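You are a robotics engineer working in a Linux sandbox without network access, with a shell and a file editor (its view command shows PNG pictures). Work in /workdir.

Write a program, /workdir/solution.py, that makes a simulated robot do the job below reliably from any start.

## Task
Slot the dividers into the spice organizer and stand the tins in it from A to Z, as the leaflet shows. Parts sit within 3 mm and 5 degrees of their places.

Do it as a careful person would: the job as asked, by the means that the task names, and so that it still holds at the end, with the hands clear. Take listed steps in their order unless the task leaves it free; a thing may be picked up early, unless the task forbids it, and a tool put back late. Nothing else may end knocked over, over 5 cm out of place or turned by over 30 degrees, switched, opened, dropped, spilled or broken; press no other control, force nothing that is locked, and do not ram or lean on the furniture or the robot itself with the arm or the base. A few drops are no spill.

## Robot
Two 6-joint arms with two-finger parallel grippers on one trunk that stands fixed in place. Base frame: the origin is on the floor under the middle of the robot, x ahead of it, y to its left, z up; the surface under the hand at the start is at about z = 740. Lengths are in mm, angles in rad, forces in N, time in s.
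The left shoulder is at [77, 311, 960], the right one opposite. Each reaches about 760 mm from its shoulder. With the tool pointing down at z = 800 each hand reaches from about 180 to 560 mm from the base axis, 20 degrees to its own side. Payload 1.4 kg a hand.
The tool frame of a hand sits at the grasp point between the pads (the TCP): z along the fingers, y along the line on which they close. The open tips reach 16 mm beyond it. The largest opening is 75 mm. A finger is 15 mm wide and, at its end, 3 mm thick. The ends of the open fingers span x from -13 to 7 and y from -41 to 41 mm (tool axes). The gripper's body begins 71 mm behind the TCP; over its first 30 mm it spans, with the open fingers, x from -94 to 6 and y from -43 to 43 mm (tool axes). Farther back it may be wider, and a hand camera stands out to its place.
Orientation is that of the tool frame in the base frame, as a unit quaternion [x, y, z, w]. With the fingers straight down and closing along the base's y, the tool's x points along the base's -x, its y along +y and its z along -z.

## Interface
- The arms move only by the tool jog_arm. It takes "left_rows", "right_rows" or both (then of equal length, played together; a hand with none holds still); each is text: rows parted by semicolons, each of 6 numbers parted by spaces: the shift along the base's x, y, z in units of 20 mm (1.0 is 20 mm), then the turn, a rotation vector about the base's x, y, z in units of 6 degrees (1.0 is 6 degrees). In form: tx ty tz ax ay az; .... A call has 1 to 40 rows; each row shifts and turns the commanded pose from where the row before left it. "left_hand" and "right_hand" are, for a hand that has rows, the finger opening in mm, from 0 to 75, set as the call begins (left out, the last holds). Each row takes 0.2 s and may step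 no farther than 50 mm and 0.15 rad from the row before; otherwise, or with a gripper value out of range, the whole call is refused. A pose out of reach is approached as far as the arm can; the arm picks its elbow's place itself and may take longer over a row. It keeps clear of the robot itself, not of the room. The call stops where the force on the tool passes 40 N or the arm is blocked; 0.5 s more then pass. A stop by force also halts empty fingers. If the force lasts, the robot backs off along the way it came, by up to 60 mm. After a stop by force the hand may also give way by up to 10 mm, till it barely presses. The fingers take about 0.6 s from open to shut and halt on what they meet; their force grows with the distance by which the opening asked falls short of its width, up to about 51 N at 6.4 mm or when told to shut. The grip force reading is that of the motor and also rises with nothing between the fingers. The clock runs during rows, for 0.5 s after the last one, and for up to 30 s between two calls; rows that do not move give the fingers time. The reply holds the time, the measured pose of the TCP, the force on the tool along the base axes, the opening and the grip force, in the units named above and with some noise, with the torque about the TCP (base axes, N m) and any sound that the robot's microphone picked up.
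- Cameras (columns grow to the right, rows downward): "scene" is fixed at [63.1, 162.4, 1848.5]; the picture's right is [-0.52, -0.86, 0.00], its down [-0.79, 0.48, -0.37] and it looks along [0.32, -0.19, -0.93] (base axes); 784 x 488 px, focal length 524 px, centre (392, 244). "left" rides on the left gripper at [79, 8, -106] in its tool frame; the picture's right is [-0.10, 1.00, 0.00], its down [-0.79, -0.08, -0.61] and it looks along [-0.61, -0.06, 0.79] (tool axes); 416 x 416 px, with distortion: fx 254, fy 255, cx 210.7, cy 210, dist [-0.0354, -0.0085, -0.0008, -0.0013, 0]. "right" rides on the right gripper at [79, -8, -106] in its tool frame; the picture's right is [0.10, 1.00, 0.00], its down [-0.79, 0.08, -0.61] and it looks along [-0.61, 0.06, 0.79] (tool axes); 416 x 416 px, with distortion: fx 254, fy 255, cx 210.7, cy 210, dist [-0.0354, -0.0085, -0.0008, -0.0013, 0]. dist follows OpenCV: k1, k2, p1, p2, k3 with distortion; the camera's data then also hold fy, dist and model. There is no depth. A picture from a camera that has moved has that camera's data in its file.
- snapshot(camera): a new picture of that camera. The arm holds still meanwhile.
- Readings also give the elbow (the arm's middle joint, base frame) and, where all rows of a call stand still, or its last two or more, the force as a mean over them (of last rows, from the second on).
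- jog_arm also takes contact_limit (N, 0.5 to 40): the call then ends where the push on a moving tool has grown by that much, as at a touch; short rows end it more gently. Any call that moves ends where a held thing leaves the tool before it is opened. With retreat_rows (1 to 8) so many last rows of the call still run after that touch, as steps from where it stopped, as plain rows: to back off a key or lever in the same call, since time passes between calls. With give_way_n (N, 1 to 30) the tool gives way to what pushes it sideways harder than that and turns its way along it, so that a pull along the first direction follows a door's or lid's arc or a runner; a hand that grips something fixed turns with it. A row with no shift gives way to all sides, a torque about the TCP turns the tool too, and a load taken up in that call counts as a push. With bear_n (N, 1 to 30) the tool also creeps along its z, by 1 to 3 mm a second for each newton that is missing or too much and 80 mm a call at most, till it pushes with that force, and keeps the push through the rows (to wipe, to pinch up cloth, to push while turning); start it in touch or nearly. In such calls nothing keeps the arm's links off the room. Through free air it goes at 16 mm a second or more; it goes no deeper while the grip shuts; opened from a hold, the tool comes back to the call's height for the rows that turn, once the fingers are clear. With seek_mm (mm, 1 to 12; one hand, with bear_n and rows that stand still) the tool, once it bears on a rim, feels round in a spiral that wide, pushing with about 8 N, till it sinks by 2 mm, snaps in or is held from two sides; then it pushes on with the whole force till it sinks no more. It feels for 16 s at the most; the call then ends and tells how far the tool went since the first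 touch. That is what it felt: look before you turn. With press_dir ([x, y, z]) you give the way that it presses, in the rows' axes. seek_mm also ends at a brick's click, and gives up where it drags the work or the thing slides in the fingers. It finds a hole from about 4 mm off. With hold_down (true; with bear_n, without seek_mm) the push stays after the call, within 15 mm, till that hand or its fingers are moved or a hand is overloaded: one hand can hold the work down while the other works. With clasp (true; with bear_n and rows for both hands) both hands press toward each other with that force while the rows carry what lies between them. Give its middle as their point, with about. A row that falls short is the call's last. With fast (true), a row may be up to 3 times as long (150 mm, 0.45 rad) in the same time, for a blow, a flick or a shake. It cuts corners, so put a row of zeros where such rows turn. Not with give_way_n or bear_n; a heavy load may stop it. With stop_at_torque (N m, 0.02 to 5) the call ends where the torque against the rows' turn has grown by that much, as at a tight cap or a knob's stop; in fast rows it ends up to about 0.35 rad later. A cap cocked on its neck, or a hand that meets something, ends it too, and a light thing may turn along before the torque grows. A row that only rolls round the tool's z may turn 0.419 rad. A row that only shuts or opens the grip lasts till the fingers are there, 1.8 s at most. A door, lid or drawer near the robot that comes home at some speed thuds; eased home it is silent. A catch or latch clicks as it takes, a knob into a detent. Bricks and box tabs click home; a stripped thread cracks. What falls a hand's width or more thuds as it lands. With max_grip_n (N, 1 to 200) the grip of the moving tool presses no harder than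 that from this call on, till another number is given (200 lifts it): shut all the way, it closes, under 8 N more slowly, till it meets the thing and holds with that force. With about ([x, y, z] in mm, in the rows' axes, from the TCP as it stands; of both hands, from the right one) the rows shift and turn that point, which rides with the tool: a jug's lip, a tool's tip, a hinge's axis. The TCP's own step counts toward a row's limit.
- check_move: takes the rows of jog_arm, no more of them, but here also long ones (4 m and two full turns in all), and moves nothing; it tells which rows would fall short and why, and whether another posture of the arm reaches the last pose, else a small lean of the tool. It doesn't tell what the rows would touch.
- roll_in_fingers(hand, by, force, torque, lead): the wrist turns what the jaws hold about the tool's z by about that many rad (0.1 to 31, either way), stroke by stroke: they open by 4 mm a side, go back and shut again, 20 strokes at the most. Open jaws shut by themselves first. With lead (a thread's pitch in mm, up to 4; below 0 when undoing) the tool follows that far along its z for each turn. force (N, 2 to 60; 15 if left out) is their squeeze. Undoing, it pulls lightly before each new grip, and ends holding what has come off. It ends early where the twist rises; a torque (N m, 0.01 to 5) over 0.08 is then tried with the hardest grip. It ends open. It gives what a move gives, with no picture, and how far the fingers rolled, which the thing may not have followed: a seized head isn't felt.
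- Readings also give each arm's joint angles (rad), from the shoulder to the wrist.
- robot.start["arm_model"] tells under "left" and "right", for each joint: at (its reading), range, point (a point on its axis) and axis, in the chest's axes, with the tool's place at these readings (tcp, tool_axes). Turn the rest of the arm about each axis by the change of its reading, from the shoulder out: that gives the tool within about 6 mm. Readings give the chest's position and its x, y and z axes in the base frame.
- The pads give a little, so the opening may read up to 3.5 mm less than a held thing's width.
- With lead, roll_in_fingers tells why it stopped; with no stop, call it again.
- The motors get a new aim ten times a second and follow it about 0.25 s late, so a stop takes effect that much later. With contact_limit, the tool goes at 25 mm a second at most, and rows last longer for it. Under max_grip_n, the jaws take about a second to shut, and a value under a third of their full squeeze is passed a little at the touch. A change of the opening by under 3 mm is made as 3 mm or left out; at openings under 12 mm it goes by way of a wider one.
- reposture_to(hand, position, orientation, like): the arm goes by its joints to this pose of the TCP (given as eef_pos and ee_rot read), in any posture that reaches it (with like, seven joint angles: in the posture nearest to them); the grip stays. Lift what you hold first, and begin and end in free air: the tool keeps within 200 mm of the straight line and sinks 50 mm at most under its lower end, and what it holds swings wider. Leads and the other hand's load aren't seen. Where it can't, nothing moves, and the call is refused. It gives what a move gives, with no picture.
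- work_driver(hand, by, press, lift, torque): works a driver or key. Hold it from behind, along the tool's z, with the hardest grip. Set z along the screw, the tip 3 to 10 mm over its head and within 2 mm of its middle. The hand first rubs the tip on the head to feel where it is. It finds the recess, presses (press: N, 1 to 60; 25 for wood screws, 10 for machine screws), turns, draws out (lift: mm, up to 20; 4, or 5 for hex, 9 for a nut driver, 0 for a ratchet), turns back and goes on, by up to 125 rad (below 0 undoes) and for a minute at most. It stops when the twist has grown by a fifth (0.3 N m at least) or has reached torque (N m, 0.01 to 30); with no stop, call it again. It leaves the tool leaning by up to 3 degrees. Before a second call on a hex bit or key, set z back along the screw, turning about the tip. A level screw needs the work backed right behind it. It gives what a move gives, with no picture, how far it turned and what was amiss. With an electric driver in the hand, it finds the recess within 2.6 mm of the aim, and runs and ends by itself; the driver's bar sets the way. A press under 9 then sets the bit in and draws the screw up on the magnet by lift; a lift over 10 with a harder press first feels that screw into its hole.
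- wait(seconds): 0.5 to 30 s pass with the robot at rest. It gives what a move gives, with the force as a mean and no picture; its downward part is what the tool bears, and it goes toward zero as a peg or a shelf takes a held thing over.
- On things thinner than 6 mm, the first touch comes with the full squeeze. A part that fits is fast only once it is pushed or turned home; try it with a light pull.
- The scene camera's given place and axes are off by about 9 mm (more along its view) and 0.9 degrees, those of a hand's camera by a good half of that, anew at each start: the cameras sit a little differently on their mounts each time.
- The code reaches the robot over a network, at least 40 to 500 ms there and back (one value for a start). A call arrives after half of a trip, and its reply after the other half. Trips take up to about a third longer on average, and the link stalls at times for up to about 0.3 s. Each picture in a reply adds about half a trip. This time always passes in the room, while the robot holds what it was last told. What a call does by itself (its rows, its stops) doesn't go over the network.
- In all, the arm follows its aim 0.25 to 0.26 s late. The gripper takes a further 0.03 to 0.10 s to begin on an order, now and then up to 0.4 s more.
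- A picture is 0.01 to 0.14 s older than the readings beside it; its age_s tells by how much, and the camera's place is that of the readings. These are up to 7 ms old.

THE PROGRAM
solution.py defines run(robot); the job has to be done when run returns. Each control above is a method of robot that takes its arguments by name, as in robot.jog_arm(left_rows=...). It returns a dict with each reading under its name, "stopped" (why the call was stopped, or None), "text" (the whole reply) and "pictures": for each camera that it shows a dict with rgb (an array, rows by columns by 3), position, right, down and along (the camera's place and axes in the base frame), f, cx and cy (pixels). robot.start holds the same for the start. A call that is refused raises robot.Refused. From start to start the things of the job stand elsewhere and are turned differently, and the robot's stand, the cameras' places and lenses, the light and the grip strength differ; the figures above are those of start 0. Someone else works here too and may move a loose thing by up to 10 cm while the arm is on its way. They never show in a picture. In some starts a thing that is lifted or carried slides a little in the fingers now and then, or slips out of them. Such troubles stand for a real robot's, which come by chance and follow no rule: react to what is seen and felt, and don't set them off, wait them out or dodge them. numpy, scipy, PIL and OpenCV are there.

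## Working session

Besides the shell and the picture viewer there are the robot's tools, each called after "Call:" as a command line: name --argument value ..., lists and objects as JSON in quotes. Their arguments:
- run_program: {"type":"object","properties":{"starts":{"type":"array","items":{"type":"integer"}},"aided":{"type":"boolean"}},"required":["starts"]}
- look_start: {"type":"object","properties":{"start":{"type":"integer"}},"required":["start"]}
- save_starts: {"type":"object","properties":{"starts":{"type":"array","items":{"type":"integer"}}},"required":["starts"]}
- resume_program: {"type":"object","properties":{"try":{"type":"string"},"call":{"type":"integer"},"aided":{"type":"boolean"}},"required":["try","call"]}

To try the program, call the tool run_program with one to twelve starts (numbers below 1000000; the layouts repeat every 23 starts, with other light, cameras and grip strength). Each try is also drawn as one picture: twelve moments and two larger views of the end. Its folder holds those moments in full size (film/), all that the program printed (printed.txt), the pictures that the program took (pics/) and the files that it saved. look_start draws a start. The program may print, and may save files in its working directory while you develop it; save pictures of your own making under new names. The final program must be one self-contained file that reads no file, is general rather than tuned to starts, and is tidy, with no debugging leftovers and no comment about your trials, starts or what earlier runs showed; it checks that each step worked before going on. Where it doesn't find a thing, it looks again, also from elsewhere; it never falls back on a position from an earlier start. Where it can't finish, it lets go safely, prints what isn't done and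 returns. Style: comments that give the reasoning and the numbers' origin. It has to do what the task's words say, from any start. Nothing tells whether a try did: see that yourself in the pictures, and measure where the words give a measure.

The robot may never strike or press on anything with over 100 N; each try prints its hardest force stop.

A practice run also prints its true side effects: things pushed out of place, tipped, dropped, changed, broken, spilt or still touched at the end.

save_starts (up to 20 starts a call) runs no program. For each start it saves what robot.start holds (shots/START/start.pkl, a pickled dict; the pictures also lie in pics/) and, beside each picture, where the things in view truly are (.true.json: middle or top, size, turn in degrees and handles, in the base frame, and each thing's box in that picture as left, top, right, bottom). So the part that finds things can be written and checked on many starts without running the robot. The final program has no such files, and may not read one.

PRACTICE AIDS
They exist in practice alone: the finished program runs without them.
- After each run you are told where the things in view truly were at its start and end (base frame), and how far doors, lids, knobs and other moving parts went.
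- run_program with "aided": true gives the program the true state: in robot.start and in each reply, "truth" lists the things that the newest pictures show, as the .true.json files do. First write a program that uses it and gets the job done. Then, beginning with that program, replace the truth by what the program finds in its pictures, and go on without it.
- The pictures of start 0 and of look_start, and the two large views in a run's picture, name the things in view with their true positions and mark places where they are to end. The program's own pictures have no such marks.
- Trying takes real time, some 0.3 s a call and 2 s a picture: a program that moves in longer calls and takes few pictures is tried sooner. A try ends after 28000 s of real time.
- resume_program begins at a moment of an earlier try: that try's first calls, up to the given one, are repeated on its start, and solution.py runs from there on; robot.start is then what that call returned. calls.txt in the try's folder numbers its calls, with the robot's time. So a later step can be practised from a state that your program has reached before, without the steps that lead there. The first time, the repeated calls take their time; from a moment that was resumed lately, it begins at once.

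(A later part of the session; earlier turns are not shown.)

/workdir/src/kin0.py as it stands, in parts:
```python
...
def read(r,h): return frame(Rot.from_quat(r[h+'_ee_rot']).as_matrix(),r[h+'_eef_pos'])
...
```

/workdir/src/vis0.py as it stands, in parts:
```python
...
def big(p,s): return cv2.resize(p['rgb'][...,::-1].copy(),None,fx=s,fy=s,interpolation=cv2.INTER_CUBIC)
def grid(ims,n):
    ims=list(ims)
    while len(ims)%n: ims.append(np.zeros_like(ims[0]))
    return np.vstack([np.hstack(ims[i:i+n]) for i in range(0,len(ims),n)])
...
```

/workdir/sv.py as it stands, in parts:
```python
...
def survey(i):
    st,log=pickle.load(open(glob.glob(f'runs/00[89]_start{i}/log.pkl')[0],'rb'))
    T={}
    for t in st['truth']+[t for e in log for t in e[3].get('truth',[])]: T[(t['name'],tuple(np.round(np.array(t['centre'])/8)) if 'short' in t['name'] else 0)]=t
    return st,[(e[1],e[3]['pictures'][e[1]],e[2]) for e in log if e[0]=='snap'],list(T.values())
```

```bash
cd /workdir && ls && ls src runs && cat src/kin0.py && cat src/vis0.py && cat sv.py tr.py
```

```text
fits.pkl
fits2.pkl
layouts.pkl
pics
runs
shots
solution.py
src
start0
sv.py
t1.py
t10.py
t2.py
t3.py
t4.py
t5.py
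t6.py
t7.py
t8.py
t9.py
tr.py
v
z.py
runs:
003_start4
004_start0
005_start0
006_start0
006_start14
006_start21
007_start21
008_start23
008_start24
008_start25
008_start26
008_start27
008_start28
008_start29
008_start30
008_start31
008_start32
008_start33
008_start34
009_start35
009_start36
009_start37
009_start38
009_start39
009_start40
009_start41
009_start42
009_start43
009_start44
009_start45

src:
kin0.py
vis0.py
import numpy as np, pickle
from scipy.spatial.transform import Rotation as Rot
np.set_printoptions(precision=2,suppress=True,linewidth=170)
DOWN=np.diag([-1.,1,-1])
def rx(a): c,s=np.cos(a),np.sin(a); return np.array([[1,0,0],[0,c,-s],[0,s,c]])
def ry(a): c,s=np.cos(a),np.sin(a); return np.array([[c,0,s],[0,1,0],[-s,0,c]])
def rz(a): c,s=np.cos(a),np.sin(a); return np.array([[c,-s,0],[s,c,0],[0,0,1]])
def frame(R=np.eye(3),p=(0,0,0)):
    T=np.eye(4);T[:3,:3]=R;T[:3,3]=p;return T
def inv(T): return frame(T[:3,:3].T,-T[:3,:3].T@T[:3,3])
def ori(yaw,pitch=0): return rz(np.radians(yaw))@ry(-np.radians(pitch))@DOWN
def read(r,h): return frame(Rot.from_quat(r[h+'_ee_rot']).as_matrix(),r[h+'_eef_pos'])
SIDE={'left':1,'right':-1}
def ik(h,T):
    W=T[:3,3]+T[:3,:3]@[-44,0,-166.3]-[60,300*SIDE[h],960]
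    a=np.arctan2(W[1],W[0])
    th,b,c=Rot.from_matrix(rz(-a)@T[:3,:3]@DOWN).as_euler('YXZ')
    x=np.hypot(W[0],W[1])+74*np.sin(th)-20; z=W[2]+74*np.cos(th)
    d=np.hypot(x,z); L1=264;L2=np.hypot(245,60)
    k=(d*d-L1*L1-L2*L2)/(2*L1*L2)
    if abs(k)>1: return None
    e=np.arccos(k)
    q2=np.arctan2(x,z)-np.arctan2(L2*np.sin(e),L1+L2*np.cos(e))
    q3=e-np.arctan2(245,60)
    return np.array([a,q2,q3,th-q2-q3,b,c])
def fk(h,q):
    T=frame(rz(q[0]),[60,300*SIDE[h],960])@frame(ry(q[1]),[20,0,0])@frame(ry(q[2]),[0,0,264])@frame(ry(q[3]),[245,0,60])@frame(rx(q[4]),[0,0,-74])@frame(rz(q[5]))
    return T@frame(DOWN,[-44,0,-166.3])
def qread(r,h):
    j=r[h+'_joint angles'];s=SIDE[h]
    return np.array([-s*j[0],j[1],j[3]-np.pi/2,j[4]-np.pi/2,s*(j[5]-np.pi/2),s*j[6]])
LO=np.array([-2.5,-1.536,0.035-np.pi/2,-1.536-np.pi/2,-1.535,-2.059]);HI=np.array([2.5,2.059,3.054-np.pi/2,1.536-np.pi/2,1.535,2.059])
def ok(h,T,m=0.05):
    q=ik(h,T)
    return q is not None and (q>LO+m).all() and (q<HI-m).all() and q[2]>-1.1
class X:
    def __init__(s,robot):
        s.r=robot;s.cmd={h:read(robot.start,h) for h in SIDE};s.log=[];s.last=robot.start
    def go(s,h,p,R,still=0,v=30,quiet=False,**k):
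        T0=s.cmd[h];p=np.array(p,float)
        rv=Rot.from_matrix(R@T0[:3,:3].T).as_rotvec()
        n=int(max(1,np.ceil(np.linalg.norm(p-T0[:3,3])/v),np.ceil(np.linalg.norm(rv)/0.12)))
        row=' '.join('%.5f'%x for x in np.r_[(p-T0[:3,3])/n/20,np.degrees(rv)/n/6])
        r=s.r.jog_arm(**{h+'_rows':';'.join([row]*n+['0 0 0 0 0 0']*still)},**k)
        s.cmd[h]=frame(R,p);s.last=r
        if not quiet: s.show('go',h,r)
        s.log.append(('go',h,s.cmd[h],r));return r
    def show(s,w,h,r):
        Q=read(r,h);C=s.cmd[h]
        print(w,h,C[:3,3],'err',Q[:3,3]-C[:3,3],np.degrees(Rot.from_matrix(Q[:3,:3]@C[:3,:3].T).as_rotvec()),r['stopped'],r[h+'_force'],r[h+'_gripper_width'],r['clock'])
    def wait(s,h,t=0.5):
        r=s.r.wait(seconds=t);s.show('  wait',h,r);s.last=r;s.log.append(('wait',h,s.cmd[h],r));return r
    def snap(s,c):
        r=s.r.snapshot(camera=c);s.log.append(('snap',c,s.last,r));return r
    def save(s): pickle.dump((s.r.start,s.log),open('log.pkl','wb'))
import cv2
from scipy.ndimage import map_coordinates, gaussian_filter1d
def camT(p): return frame(Rot.from_matrix(np.array([p['right'],p['down'],p['along']]).T).as_matrix(),p['position'])
def app(T,P): return np.asarray(P,float)@T[:3,:3].T+T[:3,3]
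def twist(v): return frame(Rot.from_rotvec(v[3:]).as_matrix(),v[:3])
def untwist(T): return np.r_[T[:3,3],Rot.from_matrix(T[:3,:3]).as_rotvec()]
def proj(p,P):
    z=np.maximum(P[...,2],1e-3);x=P[...,0]/z;y=P[...,1]/z
    if 'dist' in p:
        k1,k2,p1,p2,k3=p['dist'];r=np.minimum(x*x+y*y,2.5);g=1+r*(k1+r*(k2+r*k3))
        x,y=x*g+2*p1*x*y+p2*(r+2*x*x),y*g+p1*(r+2*y*y)+2*p2*x*y
    return np.stack([p['f']*x+p['cx']-PO,p.get('fy',p['f'])*y+p['cy']-PO],-1)
PO=0.5
def rays(p,uv):
    uv=np.asarray(uv,float)+PO
    K=np.array([[p['f'],0,p['cx']],[0,p.get('fy',p['f']),p['cy']],[0,0,1]])
    n=cv2.undistortPointsIter(uv.reshape(-1,1,2),K,np.array(p.get('dist',np.zeros(5))),None,None,(3,30,1e-9)).reshape(uv.shape)
    return np.concatenate([n,np.ones(n.shape[:-1]+(1,))],-1)
def hidden(eye,P,boxes,eps=0.05):
    if not len(boxes): return np.zeros(len(P),bool)
    B=np.asarray(boxes,float);d=(eye-P);d=d+1e-9
    a=(B[None,:,0]+eps-P[:,None])/d[:,None];b=(B[None,:,1]-eps-P[:,None])/d[:,None]
    t0=np.minimum(a,b).max(2);t1=np.maximum(a,b).min(2)
    return ((t1>np.maximum(t0,0))&(t0<1)).any(1)
def org_model(L=172,W=62,H=49,w=5,l=5,g=3,pitch=55,fl=5):
    boxes=[[(-L,-W,0),(L,W,fl)]];E=[]
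    xs=[-L+w]+[v for k in range(-2,3) for v in (k*pitch-g,k*pitch+g)]+[L-w]
    for s in (1,-1):
        y=sorted([s*W,s*(W-w)]);boxes.append([(-L,y[0],0),(L,y[1],H)])
        x=sorted([s*L,s*(L-w)]);boxes.append([(x[0],-W,0),(x[1],W,H)])
        y=sorted([s*(W-w-l),s*(W-w+1)])
        for a,b in zip(xs[::2],xs[1::2]):
            boxes.append([(a,y[0],0),(b,y[1],H)])
            E.append(((max(a,-L+w+l),s*(W-w-l),H),(min(b,L-w-l),s*(W-w-l),H),(0,s,0),'inner'))
        for i,x in enumerate(xs[1:-1]):
            t=-1 if i%2==0 else 1
            E.append(((x,s*(W-w-l),H),(x,s*(W-w),H),(t,0,0),'gtop'))
            E.append(((x,s*(W-w-l),fl+6),(x,s*(W-w-l),H),(t,0,0),'gside'))
        x=sorted([s*(L-w-l),s*(L-w+1)])
        for t in (1,-1):
            y=sorted([t*g,t*(W-w)]);boxes.append([(x[0],y[0],0),(x[1],y[1],H)])
            E.append(((s*(L-w-l),t*g,H),(s*(L-w-l),t*(W-w-l),H),(s,0,0),'innerx'))
            E.append(((s*(L-w-l),t*g,H),(s*(L-w),t*g,H),(0,t,0),'gtop'))
            E.append(((s*(L-w-l),t*g,fl+6),(s*(L-w-l),t*g,H),(0,t,0),'gside'))
        E.append(((-L,s*W,H),(L,s*W,H),(0,-s,0),'outer'))
        E.append(((s*L,-W,H),(s*L,W,H),(-s,0,0),'outerx'))
        E.append(((-L,s*W,0),(L,s*W,0),(0,0,1),'foot'))
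        E.append(((s*L,-W,0),(s*L,W,0),(0,0,1),'footx'))
        for t in (1,-1): E.append(((s*L,t*W,0),(s*L,t*W,H),(-s,-t,0),'corner'))
    return np.array(boxes,float),E
def sample(E,step=3,margin=1.2):
    P=[];D=[];N=[];K=[]
    for a,b,n,k in E:
        a=np.array(a,float);b=np.array(b,float);L=np.linalg.norm(b-a);d=(b-a)/L
        m=max(2,int((L-2*margin)/step)+1)
        for s in np.linspace(margin,L-margin,m): P.append(a+d*s);D.append(d);N.append(n);K.append(k)
    return np.array(P),np.array(D),np.array(N,float),np.array(K)
def draw(im,p,T,P,col=(0,255,0),s=1):
    for u in proj(p,app(T,P)):
        if abs(u).max()<3000: cv2.circle(im,(int((u[0]+.5)*s*16-8),int((u[1]+.5)*s*16-8)),12,col,-1,cv2.LINE_AA,4)
def big(p,s): return cv2.resize(p['rgb'][...,::-1].copy(),None,fx=s,fy=s,interpolation=cv2.INTER_CUBIC)
def grid(ims,n):
    ims=list(ims)
    while len(ims)%n: ims.append(np.zeros_like(ims[0]))
    return np.vstack([np.hstack(ims[i:i+n]) for i in range(0,len(ims),n)])
def feats(p):
    if 'F' not in p:
        f=p['rgb'].astype(np.float32)
        g=cv2.GaussianBlur(f,(0,0),0.6)
        s=g.sum(2)+30
        p['F']=np.dstack([np.log(g.mean(2)+12),(g[...,0]-g[...,2])/s*3]).astype(np.float32)
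        d=(g.max(2)<95)&((g[...,0]-g[...,2])/s<0.09)
        d[:170]=False
        n,lab=cv2.connectedComponents(d.astype(np.uint8))
        k=np.bincount(lab[385:,100:320].ravel());k[0]=0
        p['mask']=cv2.dilate((lab==k.argmax()).astype(np.uint8),np.ones((7,7),np.uint8))>0
    return p['F']
def bil(F,u):
    sh=u.shape[:-1];u=u.reshape(-1,2).astype(np.float32)
    n=len(u);m=-n%1000;u=np.vstack([u,np.zeros((m,2),np.float32)]).reshape(-1,1000,2)
    x=np.clip(u[...,0],0,F.shape[1]-1.001);y=np.clip(u[...,1],0,F.shape[0]-1.001)
    x0=x.astype(int);y0=y.astype(int);a=(x-x0)[...,None];b=(y-y0)[...,None]
    r=(F[y0,x0]*(1-a)+F[y0,x0+1]*a)*(1-b)+(F[y0+1,x0]*(1-a)+F[y0+1,x0+1]*a)*b
    return r.reshape(-1,F.shape[2])[:n].reshape(sh+(F.shape[2],))
def profiles(p,T,P,D,N,K,boxes,R):
    F=feats(p);eye=inv(T)[:3,3]
    C=app(T,P);u=proj(p,C);t=proj(p,app(T,P+D*.5))-u;ln=np.linalg.norm(t,axis=1);t/=ln[:,None]+1e-9
    n=np.c_[-t[:,1],t[:,0]];sg=((proj(p,app(T,P+N*.5))-u)*n).sum(1);n*=np.sign(sg)[:,None]
    h,w=F.shape[:2]
    v=(C[:,2]>20)&(u>4).all(1)&(u[:,0]<w-5)&(u[:,1]<h-5)&(np.abs(C[:,:2]).max(1)<C[:,2]*1.1)&(ln>0.1)
    v[v]=~hidden(eye,P[v],boxes)
    v[v]=~p['mask'][u[v,1].astype(int),u[v,0].astype(int)]
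    i=np.flatnonzero(v);s=np.arange(-R-1,R+1.01,0.5)
    U=u[i,None]+s[None,:,None]*n[i,None]
    pr=sum(bil(F,U+k*t[i,None]) for k in (-1,0,1))/3
    g=(pr[:,4:]-pr[:,:-4]) if R>3 else (pr[:,3:-1]-pr[:,1:-3])*2
    k=K[i];sil=np.isin(k,['outer','outerx','foot','footx','corner'])
    resp=np.where(sil[:,None],np.hypot(np.maximum(g[...,1],0)*1.5,np.where((g[...,1]>0.03)|(g[...,0]>0),g[...,0],0)*0.7),np.maximum(g[...,0],0))
    return i,u[i],n[i],s[2:-2],resp
def jac(p,T,P,n):
    C=app(T,P);u0=proj(p,C);J=np.zeros((len(P),6))
    for k in range(6):
        e=np.zeros(6);e[k]=1e-3 if k<3 else 1e-5
        J[:,k]=((proj(p,app(twist(e),C))-u0)*n).sum(1)/e[k]
    return J
def peaks(s,resp,sig):
    w=resp*np.exp(-s**2/(2*sig**2))
    pk=np.zeros_like(resp,bool);pk[:,1:-1]=(resp[:,1:-1]>resp[:,:-2])&(resp[:,1:-1]>=resp[:,2:])
    j=np.clip((w*pk).argmax(1),1,len(s)-2);r=np.arange(len(j))
    a,b,c=resp[r,j-1],resp[r,j],resp[r,j+1]
    off=np.clip(0.5*(a-c)/(a-2*b+c-1e-9),-1,1)
    return s[j]+off*0.5,b*pk[r,j]
def fit(p,T,model,boxes,Rs=(12,8,6,4,3,2,2),W0=None):
    P,D,N,K=model
    for R in Rs:
        i,u,n,s,resp=profiles(p,T,P,D,N,K,boxes,R)
        d,a=peaks(s,resp,R*0.7)
        J=jac(p,T,P[i],n);w0=np.clip(a/0.25,0,1)**2;x=np.zeros(6)
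        for it in range(8):
            r=d-J@x;c=max(R*0.5*0.7**it,0.4);w=w0/(1+(r/c)**2)**2
            H=J.T@(J*w[:,None])+np.diag([1/25]*3+[1/0.03**2]*3)*0.3
            x=np.linalg.solve(H,J.T@(w*d))
        T=twist(x)@T
    r=d-J@x
    return T,dict(i=i,u=u+n*d[:,None],n=n,w=w,r=r,H=H,score=w.sum(),frac=w.sum()/max(len(i),1))
def search(p,T,model,boxes,n=1500,sp=6,sr=0.035,seed=0):
    P,D,N,K=model;R=26
    i,u,nn,s,resp=profiles(p,T,P,D,N,K,boxes,R)
    resp=np.minimum(resp,0.4);J=jac(p,T,P[i],nn)
    rng=np.random.default_rng(seed);S=np.r_[[sp]*3,[sr]*3];X=rng.normal(size=(n,6))*S
    for sig in (4,3,2,1.5,1):
        Rs=gaussian_filter1d(resp,sig*2,axis=1)
        j=np.clip(np.rint((X@J.T+R)*2).astype(int),0,len(s)-1)
        sc=Rs[np.arange(len(i))[None],j].sum(1)
        top=X[np.argsort(-sc)[:40]];best=top[0]
        X=np.vstack([top,top[rng.integers(0,40,n)]+rng.multivariate_normal(np.zeros(6),np.cov(top.T)*0.5,n)])
    return twist(best)@T
import pickle,glob,numpy as np
def survey(i):
    st,log=pickle.load(open(glob.glob(f'runs/00[89]_start{i}/log.pkl')[0],'rb'))
    T={}
    for t in st['truth']+[t for e in log for t in e[3].get('truth',[])]: T[(t['name'],tuple(np.round(np.array(t['centre'])/8)) if 'short' in t['name'] else 0)]=t
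    return st,[(e[1],e[3]['pictures'][e[1]],e[2]) for e in log if e[0]=='snap'],list(T.values())
import json,pickle,numpy as np
def truth(i):
    T={}
    for c in ('scene','left','right'):
        for t in json.load(open(f'shots/{i}/pics/000_{c}.true.json'))['things']:
            T[(t['name'],tuple(t['centre']))]=t
    return list(T.values())
def start(i): return pickle.load(open(f'shots/{i}/start.pkl','rb'))
```

```bash
cd /workdir && cat t6.py t9.py solution.py | head -220; cat > t11.py <<'E'
exec(open('src/kin0.py').read());exec(open('src/vis0.py').read())
from sv import *
import sys
i=int(sys.argv[1])
st,V,T=survey(i)
ims=[big(p,1) for c,p,r in V if c!='scene']
cv2.imwrite('v/s.png',grid(ims,4))
for t in T: print(t['name'],np.round(t['centre']),t.get('size'),t.get('turn',t.get('yaw')))
E
python t11.py 23
```

```text
import os;os.environ['OPENBLAS_NUM_THREADS']='1'
exec(open('src/kin0.py').read());exec(open('src/vis0.py').read())
from scipy.optimize import least_squares
Os,views=pickle.load(open('fits2.pkl','rb'))
def joints(h,q):
    Ts=[frame(rz(q[0]),[60,300*SIDE[h],960])]
    for A in (frame(ry(q[1]),[20,0,0]),frame(ry(q[2]),[0,0,264]),frame(ry(q[3]),[245,0,60]),frame(rx(q[4]),[0,0,-74]),frame(rz(q[5]))): Ts.append(Ts[-1]@A)
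    return Ts
def torque(h,q):
    Ts=joints(h,q);ms=[(1,1.2,[0,0,132]),(2,1.0,[120,0,55]),(3,0.45,[0,0,-55]),(4,0.35,[0,0,-10]),(5,0.7,[-5,0,-80])]
    ax=[2,1,1,1,0,2];t=np.zeros(6)
    for j in range(6):
        for l,m,c in ms:
            if l>=j: t[j]+=np.cross(app(Ts[l],c)-Ts[j][:3,3],[0,0,-9.81e-3*m])@Ts[j][:3,ax[j]]
    return t
for h in SIDE:
    Ms=[untwist(inv(read(v[4],h))@camT(v[0])) for v in views if v[2]==h]
    print(h,np.median(Ms,0),np.std(Ms,0)*[1,1,1,57,57,57]);globals()['M'+h]=twist(np.median(Ms,0))
for run,O in Os.items():
  for h in SIDE:
    V=[v for v in views if v[2]==h and v[3]==run];M=globals()['M'+h]
    qs=[ik(h,camT(v[0])@inv(M)) for v in V];ts=[torque(h,q) for q in qs]
    for mode in (0,1,2):
      def res(x,show=False):
        r=[];raw=[]
        for v,q,t in zip(V,qs,ts):
            dq=x[:6]+(x[15:21]*t if mode else 0)+(x[21:27]*np.tanh(t/0.1) if mode>1 else 0)
            C=fk(h,q+np.radians(dq))@M@twist(x[6:12]*[1,1,1,.01745,.01745,.01745])
            Tp=inv(C)@O@frame(rz(np.radians(x[14])),[x[12],x[13],0])
            e=untwist(inv(M@inv(M)@v[1])@Tp) # in organizer frame
            e=untwist(M@Tp@inv(M@v[1]))*[1,1,1,57.3,57.3,57.3];raw.append(e)
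            r.append(e/[.5,.5,.5,.15,.15,.15])
        if show: return np.array(raw)
        return np.r_[np.ravel(r),x/np.r_[[3]*6,[4]*3,[1]*3,.3,.3,.3,[1]*6,[1]*6]]
      s=least_squares(res,np.zeros(27),loss='soft_l1');x=s.x
      print(run,h,mode,'rms',res(x,True).std(0),'off',x[:6],'mount',x[6:12],'k',x[16:20] if mode else '',x[22:27] if mode>1 else '')
import os;os.environ['OPENBLAS_NUM_THREADS']='1'
exec(open('src/kin0.py').read());exec(open('src/vis0.py').read())
PO=0.3
from tr import *
MN={'left':frame(Rot.from_matrix([[-0.0971,-0.787,-0.6092],[0.9953,-0.077,-0.0592],[0,-0.6121,0.7908]]).as_matrix(),[79.4,7.75,-106.8]),
    'right':frame(Rot.from_matrix([[0.0971,-0.787,-0.6092],[0.9953,0.077,0.0592],[0,-0.6121,0.7908]]).as_matrix(),[79.4,-7.75,-105.8])}
V=np.array([[3,2.5,14],[2.5,8,-14],[3,24.5,-56],[2,25,-67],   # outer
            [-7,0,14],[-18,0.3,-5],[-35,0.8,-25],[-55,1.5,-42],   # inner back
            [3,0,14]],float)
SEG=[(0,1,(0,-1,0),10),(1,2,(0,-1,0),18),(2,3,(0,-1,0),6),(4,5,(0,1,0),8),(5,6,(0,1,0),8),(6,7,(0,1,0),8),(8,4,(0,0,-1),4),(0,8,(0,0,-1),1)]
def fpts(V,w):
    P=[];D=[];N=[];S=[]
    for s in (1,-1):
        for k,(a,b,n,m) in enumerate(SEG):
            A=(V[a]+[0,w/2,0])*[1,s,1];B=(V[b]+[0,w/2,0])*[1,s,1]
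            for t in (np.arange(m)+.5)/m: P.append(A+(B-A)*t);D.append((B-A)/np.linalg.norm(B-A));N.append(np.array(n)*[1,s,1]);S.append(k)
    return np.array(P),np.array(D),np.array(N,float),np.array(S)
def meas(p,T,P,D,N,R):
    F=p.setdefault('G',np.sqrt(cv2.GaussianBlur(p['rgb'].astype(np.float32).max(2),(0,0),0.6)+5)[...,None]/8)
    u=proj(p,app(T,P));t=proj(p,app(T,P+D*.5))-u;t/=np.linalg.norm(t,axis=1)[:,None]
    n=np.c_[-t[:,1],t[:,0]];n*=np.sign(((proj(p,app(T,P+N*.5))-u)*n).sum(1))[:,None]
    s=np.arange(-R-1,R+1.01,.5);U=u[:,None]+s[None,:,None]*n[:,None]
    pr=sum(bil(F,U+k*t[:,None])[...,0] for k in (-1,0,1))/3
    resp=np.maximum(pr[:,:-4]-pr[:,4:],0)*(pr[:,4:]<1.35)
    resp[(u[:,0]<3)|(u[:,0]>412)]=0
    return u,n,s[2:-2],resp
groups=[]
for i in range(40):
    s=start(i)
    for h in SIDE: groups.append([h,i,[(s['pictures'][h],s[h+'_gripper_width'])],np.zeros(6)])
for run,i in (('006_start21',21),('006_start0',0),('006_start14',14),('007_start21',21)):
    st,log=pickle.load(open(f'runs/{run}/log.pkl','rb'))
    for h in SIDE:
        g=[g for g in groups if g[:2]==[h,i]][0]
        g[2]+=[(e[3]['pictures'][h],e[2][h+'_gripper_width']) for e in log if e[0]=='snap' and e[1]==h and e[2][h+'_gripper_width']>25][:12]
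PR=1/np.r_[3,3,4,.008,.008,.008]**2
rng=np.random.default_rng(0)
for g in groups:
    p,w=g[2][0];P,D,N,S=fpts(V,w);T=inv(MN[g[0]])
    X=np.c_[rng.normal(size=(3000,3))*[3.5,3.5,5],np.zeros((3000,3))]
    u,n,s,resp=meas(p,T,P,D,N,30);J=jac(p,T,P,n);Rs=gaussian_filter1d(np.minimum(resp,.3),4,axis=1)
    g[3]=X[Rs[np.arange(len(P))[None],np.clip(np.rint((X@J.T+30)*2).astype(int),0,len(s)-1)].sum(1).argmax()]
V0=V.copy()
for it,R in enumerate((8,6,5,4,4,3,3,3,2,2,2,2)):
    ng=V.size;A=np.zeros((ng,ng));b=np.zeros(ng);keep=[];rr=[]
    for g in groups:
        T=twist(g[3])@inv(MN[g[0]]);Js=[];Gs=[];ds=[];ws=[]
        for p,w in g[2]:
            P,D,N,S=fpts(V,w);u,n,s,resp=meas(p,T,P,D,N,R);d,a=peaks(s,resp,R*.7)
            Js.append(jac(p,T,P,n));ds.append(d);ws.append(np.clip(a/.2,0,1)**2/(1+(d/(R*.35))**2)**2*((S<3)|(w>40)))
            JP=np.stack([((proj(p,app(T,P+e*.01))-u)*n).sum(1)/.01 for e in np.eye(3)],1)
            if 'dP' not in globals(): dP=np.array([fpts(V+e.reshape(-1,3),w)[0]-P for e in np.eye(ng)])
            Gs.append(np.einsum('knc,nc->nk',dP,JP))
        J=np.vstack(Js);G=np.vstack(Gs);d=np.concatenate(ds);w=np.concatenate(ws)
        Hi=np.linalg.inv(J.T@(J*w[:,None])+np.diag(PR));C=J.T@(G*w[:,None]);gj=J.T@(w*d)-PR*g[3]
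        A+=G.T@(G*w[:,None])-C.T@Hi@C;b+=G.T@(w*d)-C.T@Hi@gj;keep.append((Hi,C,gj));rr.append(((w*d*d).sum(),w.sum(),len(w)))
    pr=np.full(V.shape,0.3);pr[5:8,2]=30;pr=pr.ravel()
    x=np.linalg.solve(A+np.diag(pr+3),b-pr*(V-V0).ravel());V=V+x.reshape(-1,3)
    for g,(Hi,C,gj) in zip(groups,keep): g[3]=g[3]+Hi@(gj-C@x)
    r=np.sum(rr,0);print(it,np.sqrt(r[0]/r[1]),r[1]/r[2])
print(V)
X=np.array([g[3] for g in groups])*[1,1,1,57.3,57.3,57.3];print(X.mean(0),X.std(0),np.abs(X).max(0))
for g,r in zip(groups,rr):
    if len(g[2])>1 or r[1]/r[2]<0.5: print(g[:2],-g[3]*[1,1,1,57.3,57.3,57.3],r[1]/r[2])
ims=[]
for g in groups[:6]:
    p,w=g[2][0];im=(255*(big(p,2)/255.)**.6).astype(np.uint8);draw(im,p,twist(g[3])@inv(MN[g[0]]),fpts(V,w)[0],s=2);ims.append(im[340:780])
cv2.imwrite('v/a.png',grid(ims,2))
import numpy as np, pickle
from scipy.spatial.transform import Rotation as Rot
np.set_printoptions(precision=2,suppress=True,linewidth=170)
DOWN=np.diag([-1.,1,-1])
def rx(a): c,s=np.cos(a),np.sin(a); return np.array([[1,0,0],[0,c,-s],[0,s,c]])
def ry(a): c,s=np.cos(a),np.sin(a); return np.array([[c,0,s],[0,1,0],[-s,0,c]])
def rz(a): c,s=np.cos(a),np.sin(a); return np.array([[c,-s,0],[s,c,0],[0,0,1]])
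def frame(R=np.eye(3),p=(0,0,0)):
    T=np.eye(4);T[:3,:3]=R;T[:3,3]=p;return T
def inv(T): return frame(T[:3,:3].T,-T[:3,:3].T@T[:3,3])
def ori(yaw,pitch=0): return rz(np.radians(yaw))@ry(-np.radians(pitch))@DOWN
def read(r,h): return frame(Rot.from_quat(r[h+'_ee_rot']).as_matrix(),r[h+'_eef_pos'])
SIDE={'left':1,'right':-1}
def ik(h,T):
    W=T[:3,3]+T[:3,:3]@[-44,0,-166.3]-[60,300*SIDE[h],960]
    a=np.arctan2(W[1],W[0])
    th,b,c=Rot.from_matrix(rz(-a)@T[:3,:3]@DOWN).as_euler('YXZ')
    x=np.hypot(W[0],W[1])+74*np.sin(th)-20; z=W[2]+74*np.cos(th)
    d=np.hypot(x,z); L1=264;L2=np.hypot(245,60)
    k=(d*d-L1*L1-L2*L2)/(2*L1*L2)
    if abs(k)>1: return None
    e=np.arccos(k)
    q2=np.arctan2(x,z)-np.arctan2(L2*np.sin(e),L1+L2*np.cos(e))
    q3=e-np.arctan2(245,60)
    return np.array([a,q2,q3,th-q2-q3,b,c])
def fk(h,q):
    T=frame(rz(q[0]),[60,300*SIDE[h],960])@frame(ry(q[1]),[20,0,0])@frame(ry(q[2]),[0,0,264])@frame(ry(q[3]),[245,0,60])@frame(rx(q[4]),[0,0,-74])@frame(rz(q[5]))
    return T@frame(DOWN,[-44,0,-166.3])
def qread(r,h):
    j=r[h+'_joint angles'];s=SIDE[h]
    return np.array([-s*j[0],j[1],j[3]-np.pi/2,j[4]-np.pi/2,s*(j[5]-np.pi/2),s*j[6]])
LO=np.array([-2.5,-1.536,0.035-np.pi/2,-1.536-np.pi/2,-1.535,-2.059]);HI=np.array([2.5,2.059,3.054-np.pi/2,1.536-np.pi/2,1.535,2.059])
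def ok(h,T,m=0.05):
    q=ik(h,T)
    return q is not None and (q>LO+m).all() and (q<HI-m).all() and q[2]>-1.1
class X:
    def __init__(s,robot):
        s.r=robot;s.cmd={h:read(robot.start,h) for h in SIDE};s.log=[];s.last=robot.start
    def go(s,h,p,R,still=0,v=30,quiet=False,**k):
        T0=s.cmd[h];p=np.array(p,float)
        rv=Rot.from_matrix(R@T0[:3,:3].T).as_rotvec()
        n=int(max(1,np.ceil(np.linalg.norm(p-T0[:3,3])/v),np.ceil(np.linalg.norm(rv)/0.12)))
        row=' '.join('%.5f'%x for x in np.r_[(p-T0[:3,3])/n/20,np.degrees(rv)/n/6])
        r=s.r.jog_arm(**{h+'_rows':';'.join([row]*n+['0 0 0 0 0 0']*still)},**k)
        s.cmd[h]=frame(R,p);s.last=r
        if not quiet: s.show('go',h,r)
        s.log.append(('go',h,s.cmd[h],r));return r
    def show(s,w,h,r):
        Q=read(r,h);C=s.cmd[h]
        print(w,h,C[:3,3],'err',Q[:3,3]-C[:3,3],np.degrees(Rot.from_matrix(Q[:3,:3]@C[:3,:3].T).as_rotvec()),r['stopped'],r[h+'_force'],r[h+'_gripper_width'],r['clock'])
    def wait(s,h,t=0.5):
        r=s.r.wait(seconds=t);s.show('  wait',h,r);s.last=r;s.log.append(('wait',h,s.cmd[h],r));return r
    def snap(s,c):
        r=s.r.snapshot(camera=c);s.log.append(('snap',c,s.last,r));return r
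    def save(s): pickle.dump((s.r.start,s.log),open('log.pkl','wb'))
def run(robot):
    x=X(robot)
    def par(h,T):
        d=T[:2,3]-[60,300*SIDE[h]];a=Rot.from_matrix(T[:3,:3]@DOWN).as_euler('ZYX',degrees=True)
        return np.array([np.hypot(*d),np.degrees(np.arctan2(d[1],d[0])),T[2,3],a[0],-a[1]])
    def pose(h,v): return frame(ori(v[3],v[4]),[60+v[0]*np.cos(np.radians(v[1])),300*SIDE[h]+v[0]*np.sin(np.radians(v[1])),v[2]])
    def go(h,v):
        v0=par(h,x.cmd[h]);v=np.array(v,float);d=v-v0
        n=int(max(2,abs(d[0])/25,abs(d[1])/4,abs(d[2])/25,abs(d[3])/5,abs(d[4])/5))
        Ts=[x.cmd[h]]+[pose(h,v0+d*s) for s in np.linspace(0,1,n+1)[1:]]
        rows=[' '.join('%.5f'%v for v in np.r_[(B[:3,3]-A[:3,3])/20,np.degrees(Rot.from_matrix(B[:3,:3]@A[:3,:3].T).as_rotvec())/6]) for A,B in zip(Ts,Ts[1:])]
        x.last=robot.jog_arm(**{h+'_rows':';'.join(rows+['0 0 0 0 0 0']*3)});x.cmd[h]=Ts[-1]
    for h in SIDE: go(h,[250,SIDE[h]*45,970,SIDE[h]*45,0])
    for h in ('right','left'):
        s=-SIDE[h]
        for r,a,z,p in ((190,-30,1000,0),(190,30,1000,0),(330,28,1020,10),(430,22,1020,25),(430,-2,1020,25),(430,-26,1020,25),(330,-22,1020,10)):
            go(h,[r,s*a,z,s*a,p]);x.snap(h)
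        go(h,[250,SIDE[h]*45,970,SIDE[h]*45,0])
    x.snap('scene')
    x.save()
spice organizer [ 408. -143.  764.] [344.0, 124.0, 49.0] 99.0
short divider [ 307. -440.  764.] [113.0, 5.0, 40.0] -90.0
short divider [ 343. -440.  764.] [113.0, 5.0, 40.0] -90.0
short divider [ 379. -440.  764.] [113.0, 5.0, 40.0] -90.0
short divider [ 415. -440.  764.] [113.0, 5.0, 40.0] -90.0
short divider [ 451. -440.  764.] [113.0, 5.0, 40.0] -90.0
long divider [ 449. -548.  764.] [333.0, 5.0, 40.0] 0.0
anise tin [682. 105. 775.] [40.0, 40.0, 70.0] 100.0
basil tin [567. 232. 779.] [40.0, 40.0, 70.0] -173.0
chili tin [ 563. -414.  779.] [40.0, 40.0, 70.0] 144.0
dill tin [417. 188. 779.] [40.0, 40.0, 70.0] 39.0
fennel tin [ 564. -478.  779.] [40.0, 40.0, 70.0] -171.0
ginger tin [312. 164. 779.] [40.0, 40.0, 70.0] -142.0
mace tin [ 572. -181.  775.] [40.0, 40.0, 70.0] -56.0
nutmeg tin [ 584. -336.  775.] [40.0, 40.0, 70.0] 97.0
oregano tin [566. 397. 775.] [40.0, 40.0, 70.0] 159.0
pepper tin [721. 281. 775.] [40.0, 40.0, 70.0] 160.0
```

View /workdir/v/s.png

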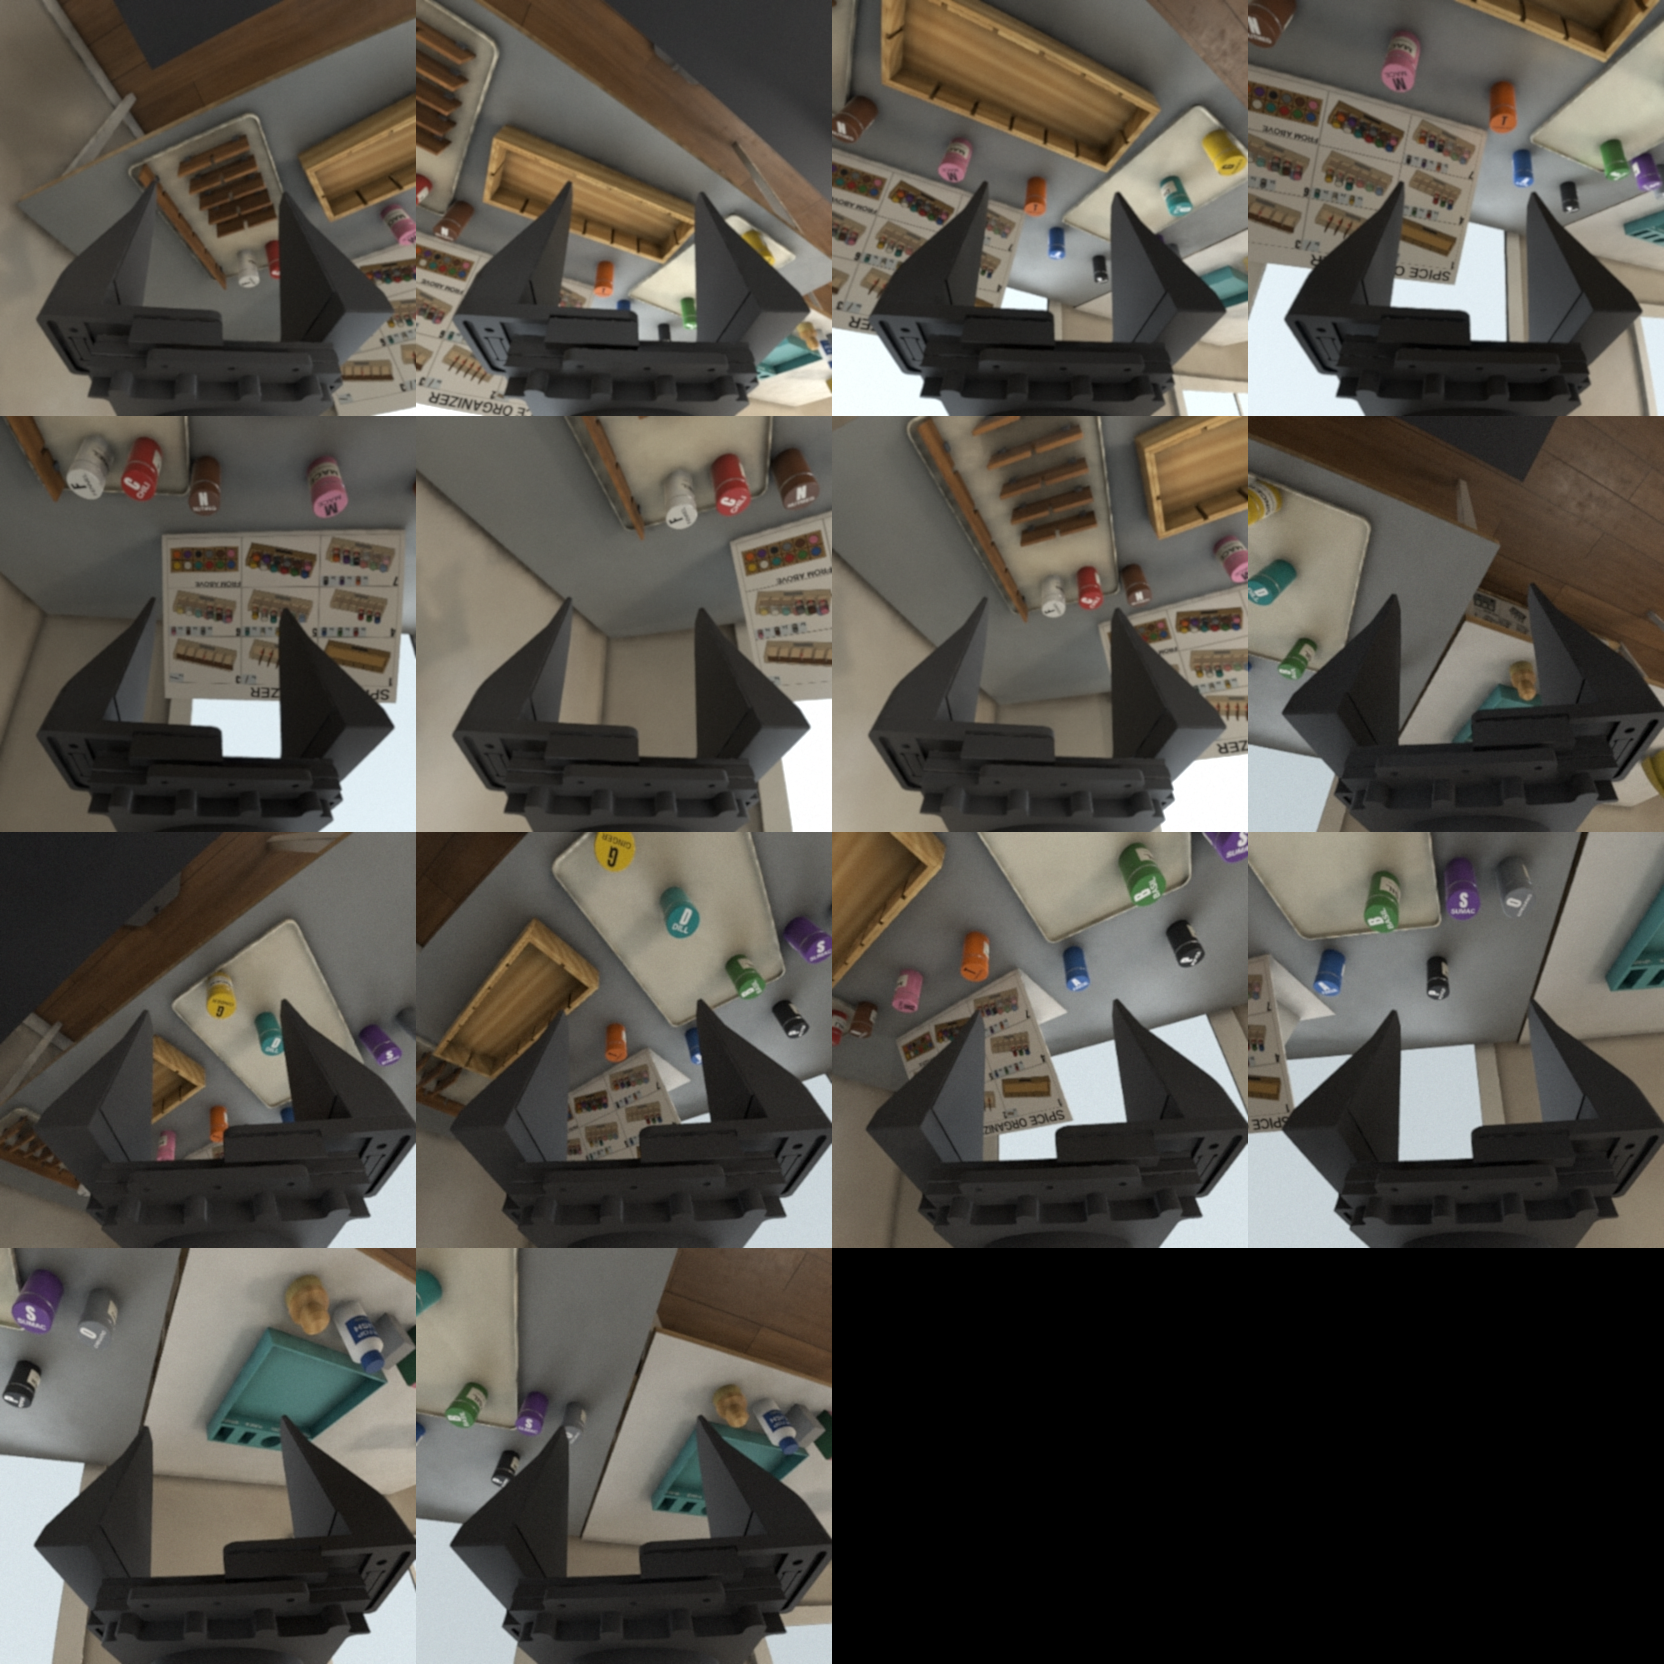

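```bash
cd /workdir && cat > t11.py <<'E'
exec(open('src/kin0.py').read());exec(open('src/vis0.py').read())
from sv import *
ims=[]
for i in range(23,46):
    st,V,T=survey(i)
    for k in (6,9):
        im=big(V[k][1],1)[:260];cv2.putText(im,str(i),(5,20),0,.7,(0,255,255),2);ims.append(cv2.resize(im,None,fx=.75,fy=.75,interpolation=cv2.INTER_AREA))
cv2.imwrite('v/s.png',grid(ims,6))
print(T[0],T[1],T[-1])
E
python t11.py; ls runs/004_start0/pics | head -50
```

```text
{'name': 'spice organizer', 'centre': [477.0, -129.0, 764.0], 'size': [344.0, 124.0, 49.0], 'yaw': -91.0, 'tilt': 0, 'foot_top_z': [740.0, 789.0]} {'name': 'short divider', 'centre': [310.0, -446.0, 764.0], 'size': [113.0, 5.0, 40.0], 'yaw': -87.0, 'tilt': 0, 'foot_top_z': [744.0, 784.0]} {'name': 'oregano tin', 'centre': [409.0, 368.0, 775.0], 'size': [40.0, 40.0, 70.0], 'yaw': -69.0, 'tilt': 0, 'foot_top_z': [740.0, 810.0]}
000_left.json
000_left.png
000_right.json
000_right.png
000_scene.json
000_scene.png
002_right.json
002_right.png
004_right.json
004_right.png
007_right.json
007_right.png
009_right.json
009_right.png
013_right.json
013_right.png
015_right.json
015_right.png
017_right.json
017_right.png
021_right.json
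021_right.png
023_right.json
023_right.png
026_scene.json
026_scene.png
```

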